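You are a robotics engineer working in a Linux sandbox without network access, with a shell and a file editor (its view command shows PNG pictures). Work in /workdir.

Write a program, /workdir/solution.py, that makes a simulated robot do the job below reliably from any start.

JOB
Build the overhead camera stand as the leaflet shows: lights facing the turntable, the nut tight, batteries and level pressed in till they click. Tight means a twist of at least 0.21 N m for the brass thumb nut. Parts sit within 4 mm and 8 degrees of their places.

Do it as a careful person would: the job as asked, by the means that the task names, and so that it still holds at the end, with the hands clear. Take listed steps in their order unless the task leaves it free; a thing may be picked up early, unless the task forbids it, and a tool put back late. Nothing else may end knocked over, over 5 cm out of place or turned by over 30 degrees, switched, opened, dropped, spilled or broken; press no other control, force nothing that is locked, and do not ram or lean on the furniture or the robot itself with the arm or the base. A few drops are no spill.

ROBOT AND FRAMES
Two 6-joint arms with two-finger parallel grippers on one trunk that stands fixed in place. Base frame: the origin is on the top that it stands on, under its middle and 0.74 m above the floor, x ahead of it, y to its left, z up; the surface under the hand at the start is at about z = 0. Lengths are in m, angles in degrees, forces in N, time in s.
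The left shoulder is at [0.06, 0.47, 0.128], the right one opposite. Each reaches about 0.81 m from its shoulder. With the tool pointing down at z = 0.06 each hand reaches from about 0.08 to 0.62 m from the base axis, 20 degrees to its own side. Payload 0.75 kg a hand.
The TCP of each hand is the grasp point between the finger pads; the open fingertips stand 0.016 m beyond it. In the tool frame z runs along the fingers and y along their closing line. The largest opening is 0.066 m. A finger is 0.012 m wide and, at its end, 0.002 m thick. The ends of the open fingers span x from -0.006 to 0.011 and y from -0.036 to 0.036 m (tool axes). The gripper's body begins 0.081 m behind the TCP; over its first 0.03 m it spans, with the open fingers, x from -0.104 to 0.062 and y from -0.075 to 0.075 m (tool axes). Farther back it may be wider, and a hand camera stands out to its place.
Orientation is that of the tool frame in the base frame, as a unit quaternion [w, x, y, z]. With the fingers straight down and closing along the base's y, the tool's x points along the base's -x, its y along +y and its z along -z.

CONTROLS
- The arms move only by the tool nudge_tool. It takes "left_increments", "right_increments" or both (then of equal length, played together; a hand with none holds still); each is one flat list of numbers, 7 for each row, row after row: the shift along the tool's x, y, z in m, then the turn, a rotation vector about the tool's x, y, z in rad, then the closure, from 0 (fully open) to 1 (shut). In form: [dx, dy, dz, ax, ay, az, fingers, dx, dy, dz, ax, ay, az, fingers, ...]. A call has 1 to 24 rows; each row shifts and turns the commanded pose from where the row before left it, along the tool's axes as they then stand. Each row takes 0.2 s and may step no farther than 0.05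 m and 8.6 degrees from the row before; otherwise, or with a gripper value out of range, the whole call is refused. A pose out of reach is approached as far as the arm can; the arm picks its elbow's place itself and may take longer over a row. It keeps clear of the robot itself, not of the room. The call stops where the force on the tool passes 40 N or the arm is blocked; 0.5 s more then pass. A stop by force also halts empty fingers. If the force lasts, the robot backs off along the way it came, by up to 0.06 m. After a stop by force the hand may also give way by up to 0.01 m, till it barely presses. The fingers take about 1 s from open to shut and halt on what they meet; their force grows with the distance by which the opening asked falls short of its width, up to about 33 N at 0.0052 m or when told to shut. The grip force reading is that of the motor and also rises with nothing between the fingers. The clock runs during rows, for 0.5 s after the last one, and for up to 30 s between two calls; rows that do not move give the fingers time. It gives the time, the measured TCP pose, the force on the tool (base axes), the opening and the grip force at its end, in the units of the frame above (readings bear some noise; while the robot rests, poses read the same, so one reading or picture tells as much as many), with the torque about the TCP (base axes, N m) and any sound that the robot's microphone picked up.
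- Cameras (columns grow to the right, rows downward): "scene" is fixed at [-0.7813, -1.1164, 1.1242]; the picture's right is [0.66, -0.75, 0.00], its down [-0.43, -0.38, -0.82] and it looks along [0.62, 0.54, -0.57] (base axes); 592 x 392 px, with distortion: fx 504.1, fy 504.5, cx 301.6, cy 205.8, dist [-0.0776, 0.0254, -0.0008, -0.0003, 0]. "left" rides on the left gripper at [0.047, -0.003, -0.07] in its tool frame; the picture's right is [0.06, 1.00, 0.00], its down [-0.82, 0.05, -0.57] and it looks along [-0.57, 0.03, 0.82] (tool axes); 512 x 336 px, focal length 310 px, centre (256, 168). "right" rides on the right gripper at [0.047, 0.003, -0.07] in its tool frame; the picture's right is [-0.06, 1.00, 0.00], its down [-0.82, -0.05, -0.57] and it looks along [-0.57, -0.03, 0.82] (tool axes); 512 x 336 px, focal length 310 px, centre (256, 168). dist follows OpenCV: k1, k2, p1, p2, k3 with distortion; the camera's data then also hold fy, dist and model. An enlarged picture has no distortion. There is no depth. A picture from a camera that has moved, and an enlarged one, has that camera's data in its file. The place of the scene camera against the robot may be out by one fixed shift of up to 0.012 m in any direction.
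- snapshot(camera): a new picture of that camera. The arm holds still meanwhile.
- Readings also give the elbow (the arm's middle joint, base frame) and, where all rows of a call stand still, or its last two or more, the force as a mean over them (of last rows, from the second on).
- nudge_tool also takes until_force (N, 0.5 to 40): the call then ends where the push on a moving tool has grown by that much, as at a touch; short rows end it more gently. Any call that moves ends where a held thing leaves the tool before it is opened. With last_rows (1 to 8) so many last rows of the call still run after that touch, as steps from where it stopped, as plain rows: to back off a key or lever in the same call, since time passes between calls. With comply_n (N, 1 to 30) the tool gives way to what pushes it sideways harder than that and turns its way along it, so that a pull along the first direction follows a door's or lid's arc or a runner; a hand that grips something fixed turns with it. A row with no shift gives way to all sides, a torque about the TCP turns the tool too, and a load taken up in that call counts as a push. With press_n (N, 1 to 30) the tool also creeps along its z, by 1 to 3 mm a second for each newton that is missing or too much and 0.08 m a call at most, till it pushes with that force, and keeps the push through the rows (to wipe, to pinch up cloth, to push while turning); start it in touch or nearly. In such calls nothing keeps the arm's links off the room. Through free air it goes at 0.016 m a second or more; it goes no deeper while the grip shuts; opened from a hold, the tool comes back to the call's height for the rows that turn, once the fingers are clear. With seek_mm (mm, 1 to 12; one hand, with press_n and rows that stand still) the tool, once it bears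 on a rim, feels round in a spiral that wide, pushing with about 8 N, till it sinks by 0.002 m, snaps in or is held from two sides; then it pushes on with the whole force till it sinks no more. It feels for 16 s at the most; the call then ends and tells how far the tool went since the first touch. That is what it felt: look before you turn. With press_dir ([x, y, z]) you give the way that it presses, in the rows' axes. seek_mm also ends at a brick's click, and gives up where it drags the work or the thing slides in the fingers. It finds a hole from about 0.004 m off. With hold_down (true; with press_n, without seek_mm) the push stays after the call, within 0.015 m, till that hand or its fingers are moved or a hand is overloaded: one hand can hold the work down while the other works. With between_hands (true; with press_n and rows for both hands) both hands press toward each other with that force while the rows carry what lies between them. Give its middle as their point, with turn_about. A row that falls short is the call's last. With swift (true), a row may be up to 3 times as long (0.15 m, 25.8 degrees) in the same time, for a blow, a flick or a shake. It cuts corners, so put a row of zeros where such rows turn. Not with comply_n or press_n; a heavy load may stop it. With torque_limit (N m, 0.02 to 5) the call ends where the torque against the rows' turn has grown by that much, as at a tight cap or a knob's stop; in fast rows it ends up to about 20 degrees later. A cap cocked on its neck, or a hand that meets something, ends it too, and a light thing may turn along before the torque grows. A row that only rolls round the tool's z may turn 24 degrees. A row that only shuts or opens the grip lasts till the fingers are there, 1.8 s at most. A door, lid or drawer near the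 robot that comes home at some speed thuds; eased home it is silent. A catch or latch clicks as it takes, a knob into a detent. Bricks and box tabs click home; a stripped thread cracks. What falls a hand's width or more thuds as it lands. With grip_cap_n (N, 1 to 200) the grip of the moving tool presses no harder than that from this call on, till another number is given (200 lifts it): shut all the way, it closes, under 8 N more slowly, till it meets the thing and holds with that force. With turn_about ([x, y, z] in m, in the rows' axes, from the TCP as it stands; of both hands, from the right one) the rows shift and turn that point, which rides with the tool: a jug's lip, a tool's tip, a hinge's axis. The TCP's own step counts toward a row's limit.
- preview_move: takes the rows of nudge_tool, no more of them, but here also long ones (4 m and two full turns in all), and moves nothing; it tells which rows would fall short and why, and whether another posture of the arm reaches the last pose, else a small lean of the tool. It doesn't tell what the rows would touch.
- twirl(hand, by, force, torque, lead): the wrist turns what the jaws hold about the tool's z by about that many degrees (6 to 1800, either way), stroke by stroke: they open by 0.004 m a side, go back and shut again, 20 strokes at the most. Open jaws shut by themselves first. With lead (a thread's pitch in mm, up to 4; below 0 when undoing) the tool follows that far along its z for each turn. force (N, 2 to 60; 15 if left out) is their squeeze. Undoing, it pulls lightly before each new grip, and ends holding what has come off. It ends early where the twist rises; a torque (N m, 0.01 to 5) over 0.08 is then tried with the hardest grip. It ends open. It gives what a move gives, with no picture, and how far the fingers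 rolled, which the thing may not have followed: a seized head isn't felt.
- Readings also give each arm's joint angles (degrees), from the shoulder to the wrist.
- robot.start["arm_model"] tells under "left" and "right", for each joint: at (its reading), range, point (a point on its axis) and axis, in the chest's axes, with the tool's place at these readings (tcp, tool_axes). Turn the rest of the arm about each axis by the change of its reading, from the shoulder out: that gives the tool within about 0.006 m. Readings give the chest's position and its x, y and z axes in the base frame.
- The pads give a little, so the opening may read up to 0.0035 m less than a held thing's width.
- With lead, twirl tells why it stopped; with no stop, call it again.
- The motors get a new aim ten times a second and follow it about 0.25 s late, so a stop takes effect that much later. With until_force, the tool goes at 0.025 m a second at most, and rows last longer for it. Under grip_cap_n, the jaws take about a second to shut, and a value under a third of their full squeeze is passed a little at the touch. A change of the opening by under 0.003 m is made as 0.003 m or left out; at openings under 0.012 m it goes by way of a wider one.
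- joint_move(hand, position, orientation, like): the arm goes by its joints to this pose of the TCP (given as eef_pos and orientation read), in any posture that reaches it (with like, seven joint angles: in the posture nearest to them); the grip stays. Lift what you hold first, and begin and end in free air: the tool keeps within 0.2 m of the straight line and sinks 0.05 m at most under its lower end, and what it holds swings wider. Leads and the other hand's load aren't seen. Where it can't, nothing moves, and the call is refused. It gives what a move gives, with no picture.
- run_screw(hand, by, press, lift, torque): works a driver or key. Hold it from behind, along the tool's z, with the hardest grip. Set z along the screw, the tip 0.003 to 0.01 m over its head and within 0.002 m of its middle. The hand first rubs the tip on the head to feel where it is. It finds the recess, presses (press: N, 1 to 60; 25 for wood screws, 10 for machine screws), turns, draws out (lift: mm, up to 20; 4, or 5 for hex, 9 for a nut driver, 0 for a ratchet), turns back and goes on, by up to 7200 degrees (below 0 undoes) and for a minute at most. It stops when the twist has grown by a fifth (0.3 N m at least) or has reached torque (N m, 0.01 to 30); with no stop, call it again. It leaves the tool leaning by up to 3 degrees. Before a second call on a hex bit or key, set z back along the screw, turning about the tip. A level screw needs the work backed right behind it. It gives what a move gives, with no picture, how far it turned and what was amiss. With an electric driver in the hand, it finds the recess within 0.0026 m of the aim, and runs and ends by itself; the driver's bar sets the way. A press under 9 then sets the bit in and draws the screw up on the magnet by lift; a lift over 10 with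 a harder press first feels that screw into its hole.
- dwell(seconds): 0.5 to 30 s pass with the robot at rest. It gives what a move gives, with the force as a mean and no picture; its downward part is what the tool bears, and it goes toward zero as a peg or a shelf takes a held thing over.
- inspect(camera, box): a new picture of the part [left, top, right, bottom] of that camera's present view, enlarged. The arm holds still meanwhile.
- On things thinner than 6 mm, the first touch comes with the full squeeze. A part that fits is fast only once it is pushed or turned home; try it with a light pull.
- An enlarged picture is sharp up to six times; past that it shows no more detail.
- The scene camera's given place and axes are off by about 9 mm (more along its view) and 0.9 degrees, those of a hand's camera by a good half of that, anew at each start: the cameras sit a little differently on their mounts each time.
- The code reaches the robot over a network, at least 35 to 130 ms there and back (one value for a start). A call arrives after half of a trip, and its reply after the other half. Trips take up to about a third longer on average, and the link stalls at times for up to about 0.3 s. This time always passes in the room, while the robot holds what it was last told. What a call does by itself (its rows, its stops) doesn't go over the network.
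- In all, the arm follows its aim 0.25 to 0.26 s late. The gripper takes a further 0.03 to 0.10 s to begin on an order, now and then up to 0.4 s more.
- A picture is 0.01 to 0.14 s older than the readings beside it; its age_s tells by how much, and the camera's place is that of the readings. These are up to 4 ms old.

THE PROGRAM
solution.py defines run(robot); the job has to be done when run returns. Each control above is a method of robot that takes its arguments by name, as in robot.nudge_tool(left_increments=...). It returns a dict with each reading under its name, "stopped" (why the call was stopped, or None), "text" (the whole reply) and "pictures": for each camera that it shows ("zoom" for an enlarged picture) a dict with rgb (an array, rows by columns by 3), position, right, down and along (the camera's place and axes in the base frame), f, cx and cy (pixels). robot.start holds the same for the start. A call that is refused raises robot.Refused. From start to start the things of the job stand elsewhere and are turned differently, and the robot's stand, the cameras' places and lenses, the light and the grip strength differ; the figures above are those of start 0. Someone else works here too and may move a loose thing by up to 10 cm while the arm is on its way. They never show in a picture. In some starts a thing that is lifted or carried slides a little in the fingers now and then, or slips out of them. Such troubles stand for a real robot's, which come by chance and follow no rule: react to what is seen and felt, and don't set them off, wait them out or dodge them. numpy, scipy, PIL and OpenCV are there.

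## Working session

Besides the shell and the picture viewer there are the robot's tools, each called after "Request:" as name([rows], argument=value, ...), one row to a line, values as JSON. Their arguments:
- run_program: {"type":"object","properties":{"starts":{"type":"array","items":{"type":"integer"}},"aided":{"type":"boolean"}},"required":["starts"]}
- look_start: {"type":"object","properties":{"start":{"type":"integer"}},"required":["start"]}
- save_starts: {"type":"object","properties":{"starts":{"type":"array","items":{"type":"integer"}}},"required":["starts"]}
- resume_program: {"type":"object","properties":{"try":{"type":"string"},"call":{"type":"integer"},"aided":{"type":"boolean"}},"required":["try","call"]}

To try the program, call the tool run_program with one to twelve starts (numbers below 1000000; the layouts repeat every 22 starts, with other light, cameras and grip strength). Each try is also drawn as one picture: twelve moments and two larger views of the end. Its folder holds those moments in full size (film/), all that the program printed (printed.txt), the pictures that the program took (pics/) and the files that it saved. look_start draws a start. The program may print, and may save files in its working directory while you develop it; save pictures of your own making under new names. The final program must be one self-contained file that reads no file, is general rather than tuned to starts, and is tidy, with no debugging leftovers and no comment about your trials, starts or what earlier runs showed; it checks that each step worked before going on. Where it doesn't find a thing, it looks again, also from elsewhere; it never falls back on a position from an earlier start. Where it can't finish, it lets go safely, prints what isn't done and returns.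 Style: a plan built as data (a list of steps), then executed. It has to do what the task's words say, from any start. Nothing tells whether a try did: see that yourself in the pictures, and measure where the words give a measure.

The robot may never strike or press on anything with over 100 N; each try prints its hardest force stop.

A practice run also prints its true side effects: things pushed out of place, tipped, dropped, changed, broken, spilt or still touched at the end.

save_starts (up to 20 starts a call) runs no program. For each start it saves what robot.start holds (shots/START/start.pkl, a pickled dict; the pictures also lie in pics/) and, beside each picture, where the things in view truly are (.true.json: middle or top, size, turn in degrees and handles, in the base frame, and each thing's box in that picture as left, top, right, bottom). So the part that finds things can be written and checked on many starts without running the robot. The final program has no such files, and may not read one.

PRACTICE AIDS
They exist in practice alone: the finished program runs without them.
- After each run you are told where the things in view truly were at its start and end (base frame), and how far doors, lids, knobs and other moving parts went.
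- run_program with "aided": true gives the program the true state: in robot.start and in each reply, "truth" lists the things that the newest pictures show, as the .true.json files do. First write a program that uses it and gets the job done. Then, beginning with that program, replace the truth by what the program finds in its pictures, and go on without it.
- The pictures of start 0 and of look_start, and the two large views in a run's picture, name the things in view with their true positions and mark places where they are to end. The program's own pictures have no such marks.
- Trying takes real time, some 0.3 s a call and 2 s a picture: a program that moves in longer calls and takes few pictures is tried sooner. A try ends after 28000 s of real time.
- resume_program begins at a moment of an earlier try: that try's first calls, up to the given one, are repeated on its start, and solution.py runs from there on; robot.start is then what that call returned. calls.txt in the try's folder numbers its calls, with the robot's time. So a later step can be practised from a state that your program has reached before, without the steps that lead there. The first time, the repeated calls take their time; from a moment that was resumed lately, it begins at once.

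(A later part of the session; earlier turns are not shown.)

View /workdir/pics/m1.png

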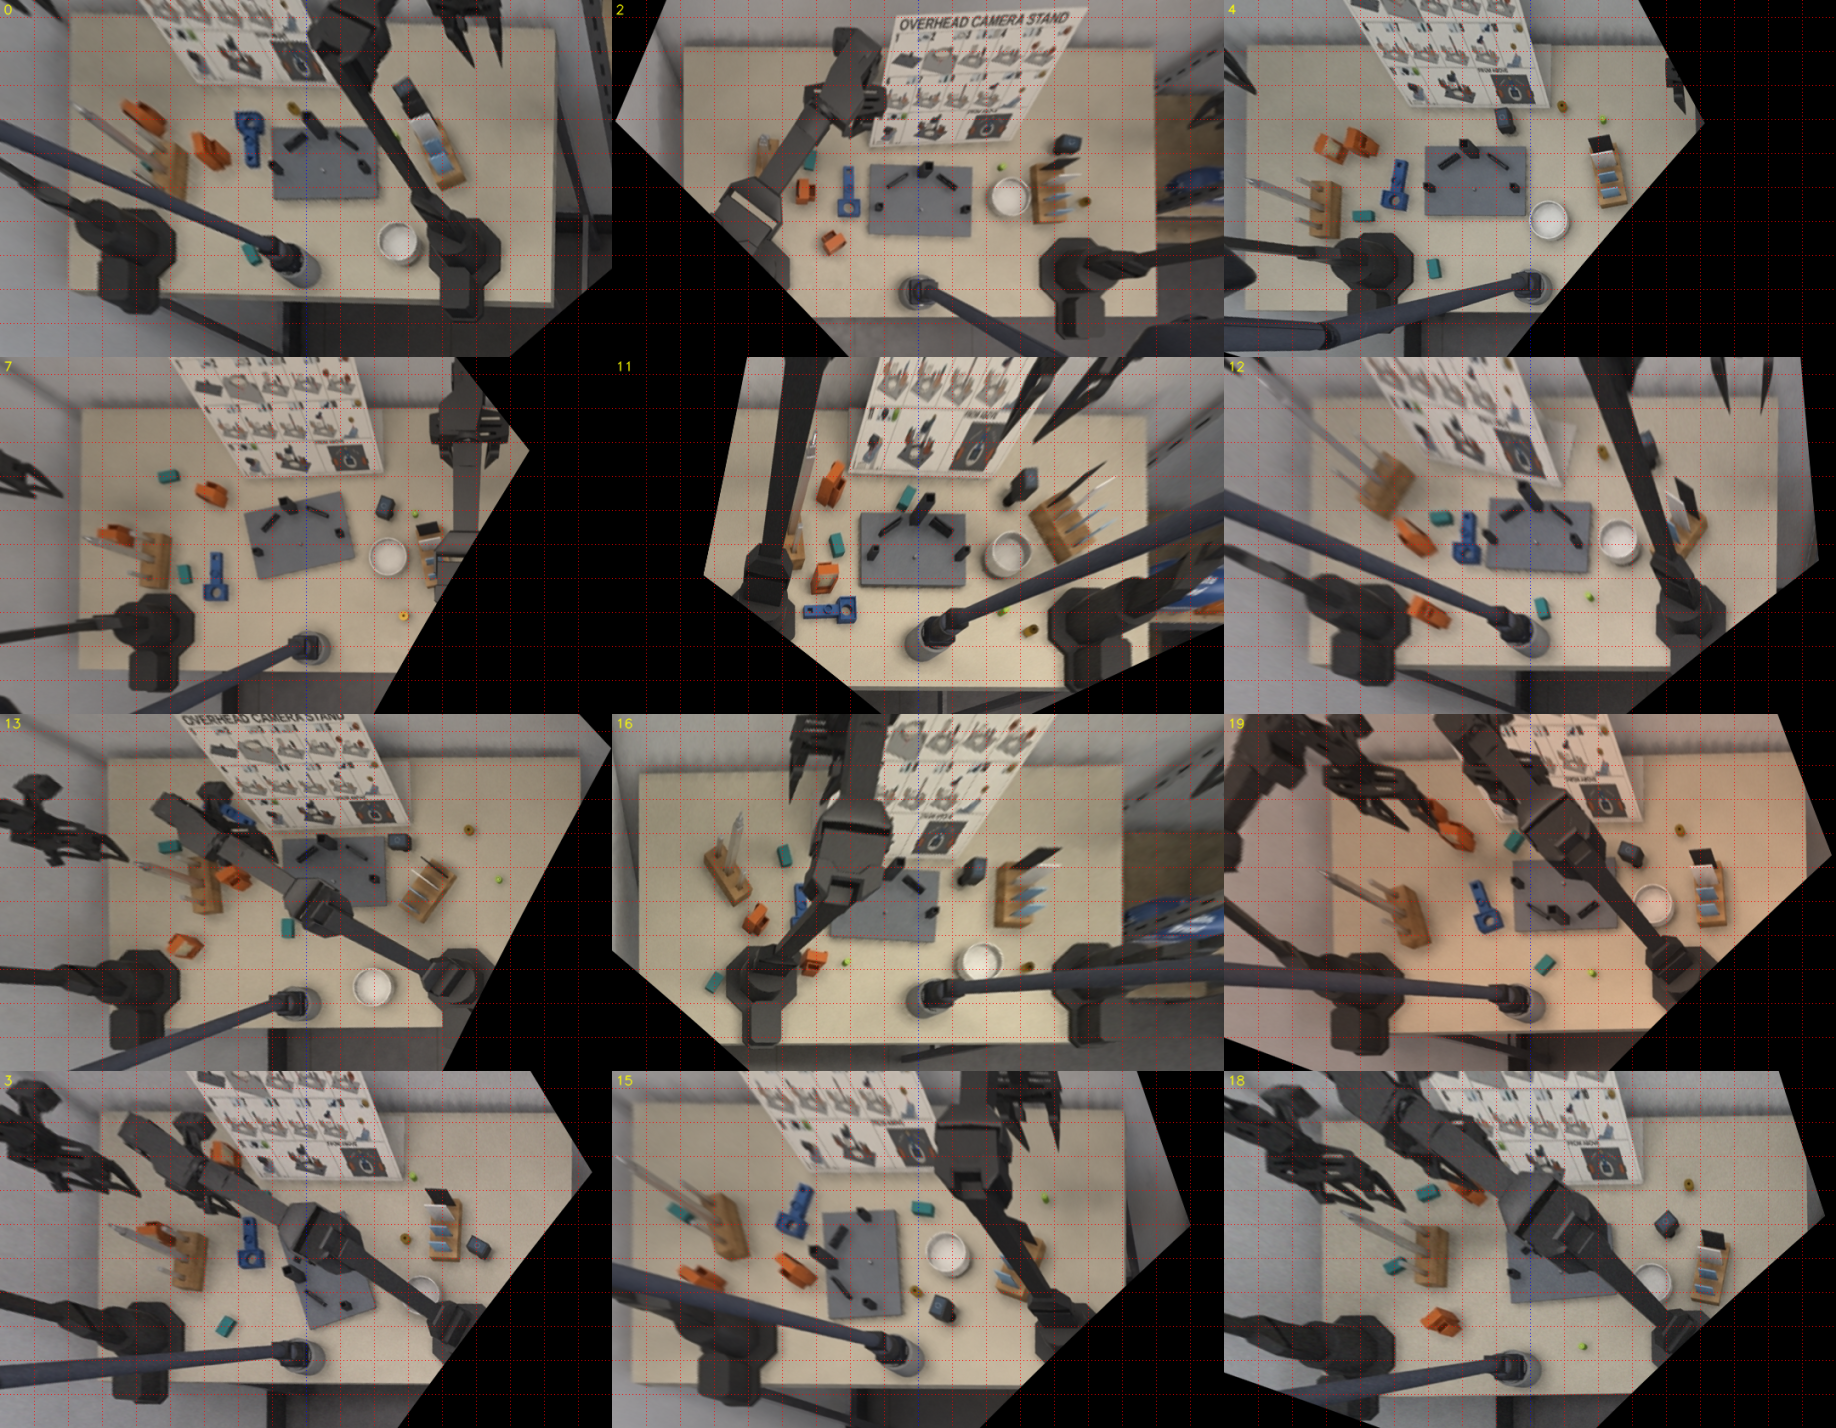

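```bash
cd /workdir && ls -la . src tools runs pics 2>/dev/null | head -100
```

```text
.:
total 40
drwxr-xr-x  8 agent agent 4096 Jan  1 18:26 .
drwxr-xr-x 22 root  root  4096 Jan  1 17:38 ..
drwxr-xr-x  2 agent agent 4096 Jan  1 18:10 pics
drwxr-xr-x  8 agent agent 4096 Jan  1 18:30 runs
drwxr-xr-x 22 agent agent 4096 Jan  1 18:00 shots
-rw-r--r--  1 agent agent 1964 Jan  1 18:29 solution.py
drwxr-xr-x  2 agent agent 4096 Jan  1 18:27 src
drwxr-xr-x  3 agent agent 4096 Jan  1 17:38 start0
drwxr-xr-x  3 agent agent 4096 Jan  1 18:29 tools

pics:
total 5236
drwxr-xr-x 2 agent agent    4096 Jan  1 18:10 .
drwxr-xr-x 8 agent agent    4096 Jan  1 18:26 ..
-rw-r--r-- 1 agent agent 2883544 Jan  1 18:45 m1.png
-rw-r--r-- 1 agent agent 2466479 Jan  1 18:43 m2.png

runs:
total 32
drwxr-xr-x 8 agent agent 4096 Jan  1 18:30 .
drwxr-xr-x 8 agent agent 4096 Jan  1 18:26 ..
drwxr-xr-x 3 agent agent 4096 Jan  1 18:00 002_start1
drwxr-xr-x 4 agent agent 4096 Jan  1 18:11 003_start11
drwxr-xr-x 4 agent agent 4096 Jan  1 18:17 004_start4
drwxr-xr-x 4 agent agent 4096 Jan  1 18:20 005_start4
drwxr-xr-x 4 agent agent 4096 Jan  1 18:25 006_start11
drwxr-xr-x 4 agent agent 4096 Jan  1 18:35 007_start11

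src:
total 44
drwxr-xr-x 2 agent agent  4096 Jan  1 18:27 .
drwxr-xr-x 8 agent agent  4096 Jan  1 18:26 ..
-rw-r--r-- 1 agent agent  1966 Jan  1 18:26 a_geometry.py
-rw-r--r-- 1 agent agent  3139 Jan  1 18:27 b_kinematics.py
-rw-r--r-- 1 agent agent 10233 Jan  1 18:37 c_shapes.py
-rw-r--r-- 1 agent agent 12314 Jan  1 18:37 e_vision.py

tools:
total 36
drwxr-xr-x 3 agent agent 4096 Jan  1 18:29 .
drwxr-xr-x 8 agent agent 4096 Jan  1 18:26 ..
drwxr-xr-x 2 agent agent 4096 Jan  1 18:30 __pycache__
-rw-r--r-- 1 agent agent 4153 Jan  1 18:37 ba.py
-rw-r--r-- 1 agent agent 1498 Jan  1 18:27 core.py
-rw-r--r-- 1 agent agent 2587 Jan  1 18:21 dev0.py
-rw-r--r-- 1 agent agent 2867 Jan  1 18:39 dev1.py
-rw-r--r-- 1 agent agent  794 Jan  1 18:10 montage.py
```

```bash
cd /workdir && cat src/a_geometry.py src/b_kinematics.py
```

```text
import itertools
from collections import namedtuple

import cv2
import numpy as np
from scipy.spatial import cKDTree
from scipy.spatial.transform import Rotation

# ---------------------------------------------------------------- rigid motions (mm, degrees)

DEG = np.pi / 180


def unit(v):
    return v / np.maximum(np.linalg.norm(v, axis=-1, keepdims=True), 1e-12)


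def shift(x=0.0, y=0.0, z=0.0):
    pose = np.eye(4)
    pose[:3, 3] = x, y, z
    return pose


def turn(axis, degrees):
    """A turn about the axis 'x', 'y' or 'z'."""
    i = "xyz".index(axis)
    j, k = (i + 1) % 3, (i + 2) % 3
    pose = np.eye(4)
    pose[j, j] = pose[k, k] = np.cos(degrees * DEG)
    pose[k, j] = np.sin(degrees * DEG)
    pose[j, k] = -pose[k, j]
    return pose


def motion(step):
    """The pose for a shift step[:3] and a rotation vector step[3:] in degrees."""
    pose = shift(*step[:3])
    pose[:3, :3] = cv2.Rodrigues(np.asarray(step[3:], float) * DEG)[0]
    return pose


def step_of(pose):
    """The inverse of motion()."""
    return np.r_[pose[:3, 3], Rotation.from_matrix(pose[:3, :3]).as_rotvec(degrees=True)]


def inverse(pose):
    back = np.eye(4)
    back[:3, :3] = pose[:3, :3].T
    back[:3, 3] = -pose[:3, :3].T @ pose[:3, 3]
    return back


def carry(pose, points):
    return points @ pose[:3, :3].T + pose[:3, 3]


def gap_between(a, b):
    """Distance and angle between two poses."""
    step = step_of(inverse(a) @ b)
    return np.linalg.norm(step[:3]), np.linalg.norm(step[3:])


def heading(pose):
    return np.arctan2(pose[1, 0], pose[0, 0]) / DEG


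def lean(pose):
    return np.arccos(np.clip(pose[2, 2], -1, 1)) / DEG


def adjoint(pose):
    """Maps a small step in a frame's own axes to the same step in the outer frame."""
    rot, (x, y, z) = pose[:3, :3], pose[:3, 3]
    out = np.zeros((6, 6))
    out[:3, :3] = out[3:, 3:] = rot
    out[:3, 3:] = np.array([[0, -z, y], [z, 0, -x], [-y, x, 0]]) @ rot * DEG
    return out
# ---------------------------------------------------------------- arm kinematics

UPPER_ARM, ELBOW_OFFSET, FOREARM, HAND_LENGTH = 300.0, 60.0, 300.0, 200.0
DOWN = turn("y", 180)


def pose_from_reading(reading, hand):
    w, x, y, z = reading[hand + "_orientation"]
    pose = shift(*np.array(reading[hand + "_eef_pos"]) * 1000)
    pose[:3, :3] = Rotation.from_quat([x, y, z, w]).as_matrix()
    return pose


class Kinematics:
    """Six joints: waist, shoulder, elbow, forearm roll, wrist pitch and wrist roll."""

    JOINTS = [0, 1, 3, 4, 5, 6]

    def __init__(self, start, hand):
        model = start["arm_model"][hand]
        self.shoulder = (np.array(start["chest position"]) + model["point"][1]) * 1000
        self.sense = np.array([model["axis"][0][2], 1, 1] * 2)[[0, 1, 2, 3, 4, 0]]
        self.limits = np.array(model["range"])[self.JOINTS]

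    def chain(self, joints):
        """The frames after each joint, and last the tool's."""
        q, pose, frames = joints * self.sense, shift(*self.shoulder), []
        links = (shift(), shift(), shift(ELBOW_OFFSET, 0, UPPER_ARM), shift(z=FOREARM), shift(), shift())
        for link, axis, angle in zip(links, "zyyzyz", q):
            pose = pose @ link @ turn(axis, angle)
            frames.append(pose)
        return frames + [pose @ shift(z=HAND_LENGTH)]

    def forward(self, joints):
        return self.chain(joints)[-1]

    def jacobian(self, joints):
        """The tool's step in its own axes for a degree of each joint."""
        *frames, tool = self.chain(joints)
        back = inverse(tool)
        return np.array([adjoint(back @ frame)[:, 3 + "xyz".index(axis)]
                         for frame, axis in zip(frames, "zyyzyz")]).T * self.sense

    def solve(self, pose):
        """The joints for a tool pose with the elbow up and the wrist bent forward, or None."""
        x, y, z = pose[:3, 3] - HAND_LENGTH * pose[:3, 2] - self.shoulder
        upper, out, far = np.hypot(UPPER_ARM, ELBOW_OFFSET), np.hypot(x, y), np.sqrt(x * x + y * y + z * z)
        bend = (far ** 2 - upper ** 2 - FOREARM ** 2) / (2 * upper * FOREARM)
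        if abs(bend) >= 1:
            return None
        bend, crook = np.arccos(bend), np.arctan2(ELBOW_OFFSET, UPPER_ARM)
        rise = np.arctan2(out, z) - np.arctan2(FOREARM * np.sin(bend), upper + FOREARM * np.cos(bend))
        waist, shoulder, elbow = np.array([np.arctan2(y, x), rise - crook, bend + crook]) / DEG
        wrist = (turn("z", waist) @ turn("y", shoulder + elbow))[:3, :3].T @ pose[:3, :3]
        rest = np.array([np.arctan2(wrist[1, 2], wrist[0, 2]), np.arccos(np.clip(wrist[2, 2], -1, 1)),
                         np.arctan2(wrist[2, 1], -wrist[2, 0])]) / DEG
        return np.r_[waist, shoulder, elbow, rest] * self.sense

    def leeway(self, joints):
        """Degrees left to the nearest joint stop, stretched elbow or straight wrist."""
        if joints is None:
            return -1.0
        return min(np.min(joints - self.limits[:, 0]), np.min(self.limits[:, 1] - joints),
                   (joints[2] - 24) / 2, (joints[4] - 12) / 2, 110 - abs(joints[3]), 150 - abs(joints[0]))
```

```bash
cd /workdir && cat src/c_shapes.py
```

```text
# ---------------------------------------------------------------- solids and their edges

Edges = namedtuple("Edges", "point along face_a face_b fillet line length")


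def join_edges(parts):
    lines = np.cumsum([0] + [e.line.max(initial=-1) + 1 for e in parts])
    parts = [e._replace(line=e.line + first) for e, first in zip(parts, lines)]
    return Edges(*(np.concatenate(field) for field in zip(*parts)))


def pick_edges(edges, keep):
    return Edges(*(field[keep] for field in edges))


def straight_edge(start, end, face_a, face_b, fillet, spacing):
    length = np.linalg.norm(end - start)
    count = int(np.clip(round(length / spacing + 0.013), 3, 120))
    share = (np.arange(count)[:, None] + 0.5) / count
    ones = np.ones((count, 1))
    return Edges(start + share * (end - start), ones * unit(end - start), ones * face_a, ones * face_b,
                 np.full(count, float(fillet)), np.zeros(count, int), np.full(count, length / count))


class Solid:
    """A convex prism between two outlines, or an upright cylinder, less its holes."""

    def __init__(self, low, high, radius=0.0, holes=(), fillet=0.0):
        self.low, self.high = np.array(low, float), np.array(high, float)
        self.radius, self.holes, self.fillet = radius, holes, fillet
        if radius:
            self.normals = np.array([[0, 0, -1.0], [0, 0, 1.0]])
            self.offsets = np.array([-self.low[2], self.high[2]])
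            return
        low, high = self.low, self.high
        ahead = np.roll(low, -1, 0) + np.roll(high, -1, 0) - low - high
        normals = np.vstack([np.cross(ahead, high - low), np.cross(low[1] - low[0], low[2] - low[1]),
                             np.cross(high[1] - high[0], high[2] - high[1])])
        anchors = np.vstack([low, low[:1], high[:1]])
        outward = np.sign(np.sum(normals * (anchors - (low + high).mean(0) / 2), 1))
        self.normals = unit(normals) * outward[:, None]
        self.offsets = np.sum(self.normals * anchors, 1)

    def outside(self, points):
        """Roughly how far points lie outside, holes not counted; below zero inside."""
        depth = (points @ self.normals.T - self.offsets).max(-1)
        if self.radius:
            depth = np.maximum(depth, np.linalg.norm(points[..., :2] - self.low[:2], axis=-1) - self.radius)
        return depth

    def distance(self, points):
        depth = self.outside(points)
        for hole in self.holes:
            depth = np.maximum(depth, -hole.outside(points))
        return depth

    def span(self, starts, rays):
        """Where rays enter and leave, in ray lengths."""
        rate = rays @ self.normals.T
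        rate[np.abs(rate) < 1e-9] = 1e-9
        cross = (self.offsets - starts @ self.normals.T) / rate
        enter, leave = np.where(rate < 0, cross, -9).max(1), np.where(rate > 0, cross, 9).min(1)
        if self.radius:
            off, flat = starts[:, :2] - self.low[:2], rays[:, :2]
            a, b = np.sum(flat * flat, 1) + 1e-9, np.sum(off * flat, 1)
            square = b * b - a * (np.sum(off * off, 1) - self.radius ** 2)
            root = np.sqrt(np.maximum(square, 0))
            enter = np.maximum(enter, np.where(square > 0, (-b - root) / a, 9))
            leave = np.minimum(leave, (-b + root) / a)
        return enter, leave

    def blocks(self, starts, rays):
        enter, leave = self.span(starts, rays)
        enter, leave = np.maximum(enter, 0), np.minimum(leave, 1)
        blocked = leave > enter + 2e-4
        for hole in self.holes:
            first, last = hole.span(starts, rays)
            blocked &= (first > enter + 2e-4) | (last < leave - 2e-4)
        return blocked

    def edges(self, spacing):
        if self.radius:
            count = 8 * max(3, round(2 * np.pi * self.radius / spacing / 8))
            angle = 2 * np.pi * (np.arange(count) + 0.5) / count
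            out = np.c_[np.cos(angle), np.sin(angle), np.zeros(count)]
            return [Edges(end + self.radius * out, np.cross([0, 0, 1], out), out, np.tile(cap, (count, 1)),
                          np.full(count, float(self.fillet)), np.arange(count) * 8 // count,
                          np.full(count, 2 * np.pi * self.radius / count))
                    for end, cap in zip((self.low, self.high), self.normals)]
        found, sides = [], len(self.low)
        for i in range(sides):
            j = (i + 1) % sides
            for start, end, other in ((self.low[i], self.low[j], sides), (self.high[i], self.high[j], sides + 1),
                                      (self.low[j], self.high[j], j)):
                found.append(straight_edge(start, end, self.normals[i], self.normals[other], self.fillet, spacing))
        return found

    def hole_edges(self, spacing):
        """The rims and inner corners of the holes."""
        found = []
        for hole in self.holes:
            low, high = hole.low.copy(), hole.high.copy()
            low[..., 2] = np.maximum(low[..., 2], self.low[..., 2].min())
            high[..., 2] = np.minimum(high[..., 2], self.high[..., 2].max())
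            found += Solid(low, high, hole.radius).edges(spacing)
        return found

    def flanks(self, eye, spacing):
        """A cylinder's two outline edges as seen from eye."""
        off = np.r_[eye[:2] - self.low[:2], 0]
        away = np.linalg.norm(off)
        if away < 1.05 * self.radius:
            return []
        cos = self.radius / away
        outs = [cos * off / away + side * np.sqrt(1 - cos ** 2) * np.cross([0, 0, 1], off / away) for side in (-1, 1)]
        return [straight_edge(self.low + self.radius * out, self.high + self.radius * out, out, out, 0, spacing)
                for out in outs]


def prism(outline, z, at=(0, 0), yaw=0, **more):
    place = shift(*at) @ turn("z", yaw)
    return Solid(*(carry(place, np.c_[outline, np.full(len(outline), level)]) for level in z), **more)


def box(wide, deep, z, **more):
    return prism(np.array([[-1, -1], [1, -1], [1, 1], [-1, 1]]) * [wide / 2, deep / 2], z, **more)


def cylinder(diameter, z, at=(0, 0), **more):
    return Solid([*at, z[0]], [*at, z[1]], diameter / 2, **more)


def pocket(block, wide, deep, z, lead_in=0.0, **place):
    """Solids for block(z, holes) with an open-topped pocket whose mouth is chamfered by lead_in."""
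    low, floor, top = z
    hole = box(wide, deep, (floor, top + 9), **place)
    if not lead_in:
        return [block((low, top), [hole])]
    throat = box(wide, deep, (top - lead_in, top), **place)
    mouth = box(wide + 2 * lead_in, deep + 2 * lead_in, (top - lead_in, top), **place)
    return [block((low, top - lead_in), [hole]), block((top - lead_in, top), [Solid(throat.low, mouth.high)])]


def socket(wide, deep, wall, z, lead_in=0.0, **place):
    """A pocket with walls round it, from z[0] up to z[-1]."""
    def block(span, holes):
        return box(wide + 2 * wall, deep + 2 * wall, span, holes=holes, **place)
    return pocket(block, wide, deep, (z[0], z[-2], z[-1]), lead_in, **place)


def ring_mark(diameter, z, at=(0, 0)):
    """A circle that shows on a top face."""
    edges = cylinder(diameter, (z - 1, z), at).edges(1.0)[1]
    return edges._replace(face_a=edges.face_b)


class Shape:
    """A union of solids, with the points of its true edges."""

    def __init__(self, *solids, spacing=1.0, marks=()):
        self.solids, self.spacing = solids, spacing
        self.candidates = join_edges([e for s in solids for e in s.edges(spacing) + s.hole_edges(spacing)])
        self.edges = self.true_edges(self.candidates)
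        if marks:
            self.edges = join_edges([self.edges, *marks])
        self.low, self.high = self.candidates.point.min(0), self.candidates.point.max(0)
        self.middle, self.reach = (self.low + self.high) / 2, np.linalg.norm(self.high - self.low) / 2
        self.corners = np.array(list(itertools.product(*zip(self.low, self.high))))

    def distance(self, points):
        return np.min([s.distance(points) for s in self.solids], 0)

    def true_edges(self, edges):
        """Keeps the points where the union has a corner, and gives them that corner's outward faces."""
        angle = np.arange(24) * 15 * DEG
        first, second = edges.face_a, np.cross(edges.along, edges.face_a)

        def around(by):
            return first * np.cos(by)[..., None] + second * np.sin(by)[..., None]

        filled = np.array([self.distance(edges.point + 0.15 * around(a + 7.5 * DEG)) < 0 for a in angle]).T
        begins, ends = filled & ~np.roll(filled, 1, 1), ~filled & np.roll(filled, 1, 1)
        edges = edges._replace(face_a=around(angle[begins.argmax(1)] - 90 * DEG),
                               face_b=around(angle[ends.argmax(1)] + 90 * DEG),
                               fillet=np.where(filled.sum(1) < 8, edges.fillet, 0))
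        keep = (begins.sum(1) == 1) & (np.abs(filled.sum(1) - 12) > 1)
        keep[cKDTree(edges.point).query_pairs(0.02, output_type="ndarray")[:, 1]] = False
        return pick_edges(edges, keep)

    def facing(self, eye):
        """The edges that face eye, moved to where their rounding makes them appear, and which are outlines."""
        edges = join_edges([self.edges] + [e for s in self.solids if s.radius for e in s.flanks(eye, self.spacing)])
        ray = unit(eye - edges.point)
        sees_a, sees_b = np.sum(ray * edges.face_a, 1) > -1e-6, np.sum(ray * edges.face_b, 1) > -1e-6
        outline = (sees_a != sees_b) | (np.sum(edges.face_a * edges.face_b, 1) > 0.999)
        out = edges.face_a + edges.face_b
        across = unit(np.cross(ray, edges.along))
        across *= np.sign(np.sum(across * out, 1))[:, None]
        surface = np.where(outline[:, None], across, unit(out))
        shown = edges.point + edges.fillet[:, None] * (surface - out)
        return edges, shown, outline, sees_a | sees_b

    def blocks(self, starts, rays):
        blocked = np.zeros(len(starts), bool)
        share = np.clip(np.sum((self.middle - starts) * rays, 1) / np.sum(rays * rays, 1), 0, 1)
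        near = np.linalg.norm(starts + share[:, None] * rays - self.middle, axis=1) < self.reach
        if near.any():
            blocked[near] = np.any([s.blocks(starts[near], rays[near]) for s in self.solids], 0)
        return blocked
```

```bash
cd /workdir && cat src/e_vision.py
```

```text
# ---------------------------------------------------------------- pictures and model fitting

DIRECTIONS = 12


class Picture:
    """An undistorted picture. told is the camera's pose as the robot gives it, and drift how far
    the camera has crept since the first picture of the same look."""

    def __init__(self, data):
        self.rgb = np.asarray(data["rgb"])
        self.f, self.centre = data["f"], np.array([data["cx"], data["cy"]]) - 0.5
        self.size = np.array(self.rgb.shape[1::-1])
        self.told = shift(*np.array(data["position"]) * 1000)
        self.told[:3, :3] = Rotation.from_matrix(np.c_[data["right"], data["down"], data["along"]]).as_matrix()
        self.smooth = cv2.GaussianBlur(16 * np.sqrt(self.rgb.astype(np.float32) + 12), (0, 0), 0.7)
        self.drift = np.eye(4)
        self._distances = None

    def project(self, points):
        return self.centre + self.f * points[..., :2] / np.maximum(points[..., 2:], 1)

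    def rays(self, pixels):
        return np.concatenate([(pixels - self.centre) / self.f, np.ones(pixels.shape[:-1] + (1,))], -1)

    def shows(self, pixels, margin=0):
        return np.all((pixels >= margin) & (pixels <= self.size - 1 - margin), -1)

    def colours(self, pixels):
        """The smoothed colours at pixels of shape (rows, columns, 2)."""
        return cv2.remap(self.smooth, pixels.astype(np.float32), None, cv2.INTER_CUBIC, borderMode=cv2.BORDER_REPLICATE)

    def distances(self):
        """For each direction of an edge's normal, every pixel's distance from the nearest such edge."""
        if self._distances is None:
            soft = cv2.GaussianBlur(self.smooth, (0, 0), 0.9)
            dx, dy = cv2.Scharr(soft, -1, 1, 0), cv2.Scharr(soft, -1, 0, 1)
            xx, xy, yy = (dx * dx).mean(2), (dx * dy).mean(2), (dy * dy).mean(2)
            angle, steep = 0.5 * np.arctan2(2 * xy, xx - yy), np.sqrt(xx + yy)
            noise = max(np.percentile(steep, 35), 5)
            thin = cv2.Canny((steep * np.cos(angle)).astype(np.int16), (steep * np.sin(angle)).astype(np.int16),
                             2.5 * noise, 4.5 * noise, L2gradient=True) > 0
            off = [np.abs((angle * DIRECTIONS / np.pi - k + DIRECTIONS / 2) % DIRECTIONS - DIRECTIONS / 2)
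                   for k in range(DIRECTIONS)]
            self._distances = np.array([cv2.distanceTransform((~(thin & (o < 1.3))).astype(np.uint8), cv2.DIST_L2, 3)
                                        for o in off])
        return self._distances


class Frame:
    """A pose to be estimated, with its doubt beforehand: spreads or a covariance, in its own axes."""

    def __init__(self, pose, doubt=None):
        self.pose, self.expected = pose.copy(), pose.copy()
        self.free = doubt is not None
        if self.free:
            doubt = np.asarray(doubt, float)
            self.doubt = np.diag(np.maximum(doubt, 1e-3) ** 2) if doubt.ndim == 1 else doubt
            self.cov = self.doubt


Trace = namedtuple("Trace", "point along pixel normal weight line outline index")


class Sighting:
    """A shape at a frame, as one picture shows it. Without an eye, the frame is given from the camera."""

    def __init__(self, picture, shape, frame, eye=None, fitted=True):
        self.picture, self.shape, self.frame, self.eye, self.fitted = picture, shape, frame, eye, fitted
        self.trace, self.support, self.seen = None, 0.0, 0.0

    def pose(self):
        return self.frame.pose if self.eye is None else inverse(self.eye.pose @ self.picture.drift) @ self.frame.pose

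    def find_trace(self, others=()):
        """Works out which of the shape's edge points show in the picture."""
        pose, picture = self.pose(), self.picture
        eye = inverse(pose)[:3, 3]
        edges, shown, outline, faces = self.shape.facing(eye)
        ahead = carry(pose, shown)
        index = np.flatnonzero(faces & (ahead[:, 2] > 15) & picture.shows(picture.project(ahead), 3))
        starts = edges.point[index] + 0.12 * (edges.face_a + edges.face_b)[index]
        hidden = self.shape.blocks(starts, eye - starts)
        for other in others:
            if other is not self and other.picture is picture:
                back = inverse(other.pose())
                starts_there = carry(back @ pose, starts + 0.3 * unit(eye - starts))
                hidden |= other.shape.blocks(starts_there, back[:3, 3] - starts_there)
        index = index[~hidden]
        pixel = picture.project(ahead[index])
        run = 10 * (picture.project(carry(pose, shown[index] + 0.1 * edges.along[index])) - pixel)
        normal = unit(run)[:, ::-1] * [1, -1]
        weight = np.linalg.norm(run, axis=1) * edges.length[index]
        line, outline = edges.line[index], outline[index]
        if len(index) > 1:
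            a, b = cKDTree(pixel).query_pairs(np.clip(np.median(weight), 3.0, 8.0), output_type="ndarray").T
            crowded = ((line[a] != line[b]) & (np.abs(np.sum(normal[a] * normal[b], 1)) > 0.95)
                       & (np.abs(np.sum((pixel[a] - pixel[b]) * normal[a], 1)) < 2.6)
                       & (np.linalg.norm(shown[index[a]] - shown[index[b]], axis=1) > 1.2 * self.shape.spacing))
            close = np.zeros(len(index), bool)
            close[a[crowded]] = close[b[crowded]] = True
            weight = weight * np.where(close, np.where(outline, 0.3, 0.1), 1)
        self.trace = Trace(shown[index], edges.along[index], pixel, normal, weight, line, outline, index)
        return self.trace

    def match(self, radius):
        """For each traced point, how far along its normal the picture's edge lies, and how clear that edge is."""
        trace = self.trace
        pixel = self.picture.project(carry(self.pose(), trace.point))
        reach = int(radius * 2) + 4
        across = np.arange(-reach, reach + 1) / 2
        centres = pixel[:, None] + across[:, None] * trace.normal[:, None]
        side = (trace.normal[:, ::-1] * [1, -1] * np.clip(trace.weight, 0.5, 6)[:, None] / 3)[:, None]
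        profile = sum(self.picture.colours(centres + k * side) for k in (-1, 0, 1)) / 3
        slope = profile[:, 2:] - profile[:, :-2]
        total, count = slope.copy(), np.ones(len(slope))
        for k in range(1, int(np.clip(5 / np.median(trace.weight), 1, 4)) + 1):
            joined = (trace.line[k:] == trace.line[:-k]) & (trace.index[k:] - trace.index[:-k] == k)
            total[k:] += slope[:-k] * joined[:, None, None]
            total[:-k] += slope[k:] * joined[:, None, None]
            count[k:] += joined
            count[:-k] += joined
        steep = np.sqrt(np.mean(total ** 2, 2)) / count[:, None]
        before, here, after = steep[:, :-2], steep[:, 1:-1], steep[:, 2:]
        offset = across[2:-2] + 0.25 * (before - after) / np.minimum(before - 2 * here + after, -1e-6)
        clear = np.where((here >= before) & (here > after), here ** 2 / (here ** 2 + 1.2 ** 2), 0)
        best = np.argmax(clear * np.sqrt(here) * np.exp(-2 * (across[2:-2] / radius) ** 2), 1)
        rows = np.arange(len(best))
        return np.clip(offset[rows, best], -radius - 1, radius + 1), clear[rows, best]

    def slopes(self):
        """How each traced point moves along its normal with the frame's and the eye's six coordinates."""
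        pose, trace = self.pose(), self.trace
        ahead = carry(pose, trace.point)
        push = np.c_[trace.normal, -np.sum(trace.normal * ahead[:, :2], 1) / ahead[:, 2]] * self.picture.f / ahead[:, 2:]
        own = push @ pose[:3, :3]
        return np.c_[own, np.cross(trace.point, own) * DEG], -np.c_[push, np.cross(ahead, push) * DEG]

    def weights(self, offset, clear, tolerance):
        """Inverse variances of the matches; the points of one edge count for little more than one."""
        trace = self.trace
        weight = trace.weight * clear * np.where(trace.outline, 1, 0.6) / (1 + (offset / tolerance) ** 2) ** 2
        length = np.bincount(trace.line, trace.weight)[trace.line]
        spread = np.hypot(0.25, 0.08 * self.picture.f / carry(self.pose(), trace.point)[:, 2])
        return weight / (20 + length / 2) / spread ** 2

    def likeness(self, poses, blur):
        """For poses in the camera's frame, the length of traced edge that lies on like edges of the picture."""
        trace, picture = self.trace, self.picture
        some = slice(None, None, max(1, len(trace.point) // 220))
        pixel = picture.project(np.einsum("kij,nj->kni", poses[:, :3, :3], trace.point[some], optimize=True)
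                                + poses[:, None, :3, 3])
        way = np.round(np.arctan2(trace.normal[some, 1], trace.normal[some, 0]) * DIRECTIONS / np.pi).astype(int)
        column, row = np.clip(np.round(pixel), 0, picture.size - 1).astype(int).transpose(2, 0, 1)
        near = 1 / (1 + (picture.distances()[way % DIRECTIONS, row, column] / blur) ** 2)
        return np.where(picture.shows(pixel), near, 0.2) @ trace.weight[some] * some.step


def motions(steps):
    poses = np.tile(np.eye(4), (len(steps), 1, 1))
    poses[:, :3, :3] = Rotation.from_rotvec(steps[:, 3:], degrees=True).as_matrix()
    poses[:, :3, 3] = steps[:, :3]
    return poses


def search(frame, sightings, tries=700):
    """Moves one frame, within its doubt, to where the pictures' edges agree best with the shapes."""
    rng = np.random.default_rng(0)
    mine = [s for s in sightings if s.fitted and frame in (s.frame, s.eye) and len(s.find_trace(sightings).point) > 3]
    if not mine:
        return
    root = np.linalg.cholesky(frame.doubt)
    sway = max(np.sqrt(np.average(np.sum((s.slopes()[s.eye is frame] @ root) ** 2, 1), weights=s.trace.weight))
               for s in mine)
    length = sum(s.trace.weight.sum() for s in mine)
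    home = np.linalg.solve(root, step_of(inverse(frame.expected) @ frame.pose))
    guesses, width = np.vstack([home, 1.3 * rng.standard_normal((3 * tries, 6))]), 0.6
    while True:
        blur, poses = max(1.2, 0.5 * width * sway), frame.expected @ motions(guesses @ root.T)
        score = -0.003 * length * np.sum(guesses ** 2, 1)
        for s in mine:
            if s.eye is frame:
                score += s.likeness(np.linalg.inv(poses @ s.picture.drift) @ s.frame.pose, blur)
            else:
                score += s.likeness(s.pose() @ inverse(frame.pose) @ poses, blur)
        order = np.argsort(-score)
        if width * sway < 1.0:
            frame.pose = poses[order[0]]
            return
        elite, width = guesses[order[:tries // 14]], 0.6 * width
        parents = elite[rng.integers(len(elite), size=(3, tries))]
        mixed = parents[0] + rng.uniform(0, 0.7, (tries, 1)) * (parents[1] - parents[2])
        guesses = np.vstack([elite, mixed + 0.6 * width * rng.standard_normal((tries, 6))])


def refine(sightings, radii=(5, 4, 3, 2.5, 2, 2)):
    """Adjusts all free frames together so that the shapes' edges lie on the pictures' edges."""
    fitted = [s for s in sightings if s.fitted]
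    frames = list(dict.fromkeys(f for s in fitted for f in (s.eye, s.frame) if f is not None and f.free))
    place = {frame: slice(6 * i, 6 * i + 6) for i, frame in enumerate(frames)}
    for round_, radius in enumerate(radii):
        normal, pull = np.zeros((6 * len(frames),) * 2), np.zeros(6 * len(frames))
        for frame, at in place.items():
            normal[at, at] = np.linalg.inv(frame.doubt)
            pull[at] = normal[at, at] @ step_of(inverse(frame.pose) @ frame.expected)
        for s in fitted:
            if round_ in (0, len(radii) // 2):
                s.find_trace(sightings)
            s.seen, s.support = s.trace.weight.sum(), 0.0
            if len(s.trace.point) < 4:
                continue
            offset, clear = s.match(radius)
            s.support = np.average(clear / (1 + (offset / 1.2) ** 4), weights=s.trace.weight)
            weight, slope = s.weights(offset, clear, 0.6 * radius), np.zeros((len(offset), len(pull)))
            for frame, block in zip((s.frame, s.eye), s.slopes()):
                if frame in place:
                    slope[:, place[frame]] = block
            normal += slope.T @ (slope * weight[:, None])
            pull += slope.T @ (weight * offset)
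        cov = np.linalg.inv(normal)
        for frame, at in place.items():
            frame.pose, frame.cov = frame.pose @ motion((cov @ pull)[at]), cov[at, at]
```

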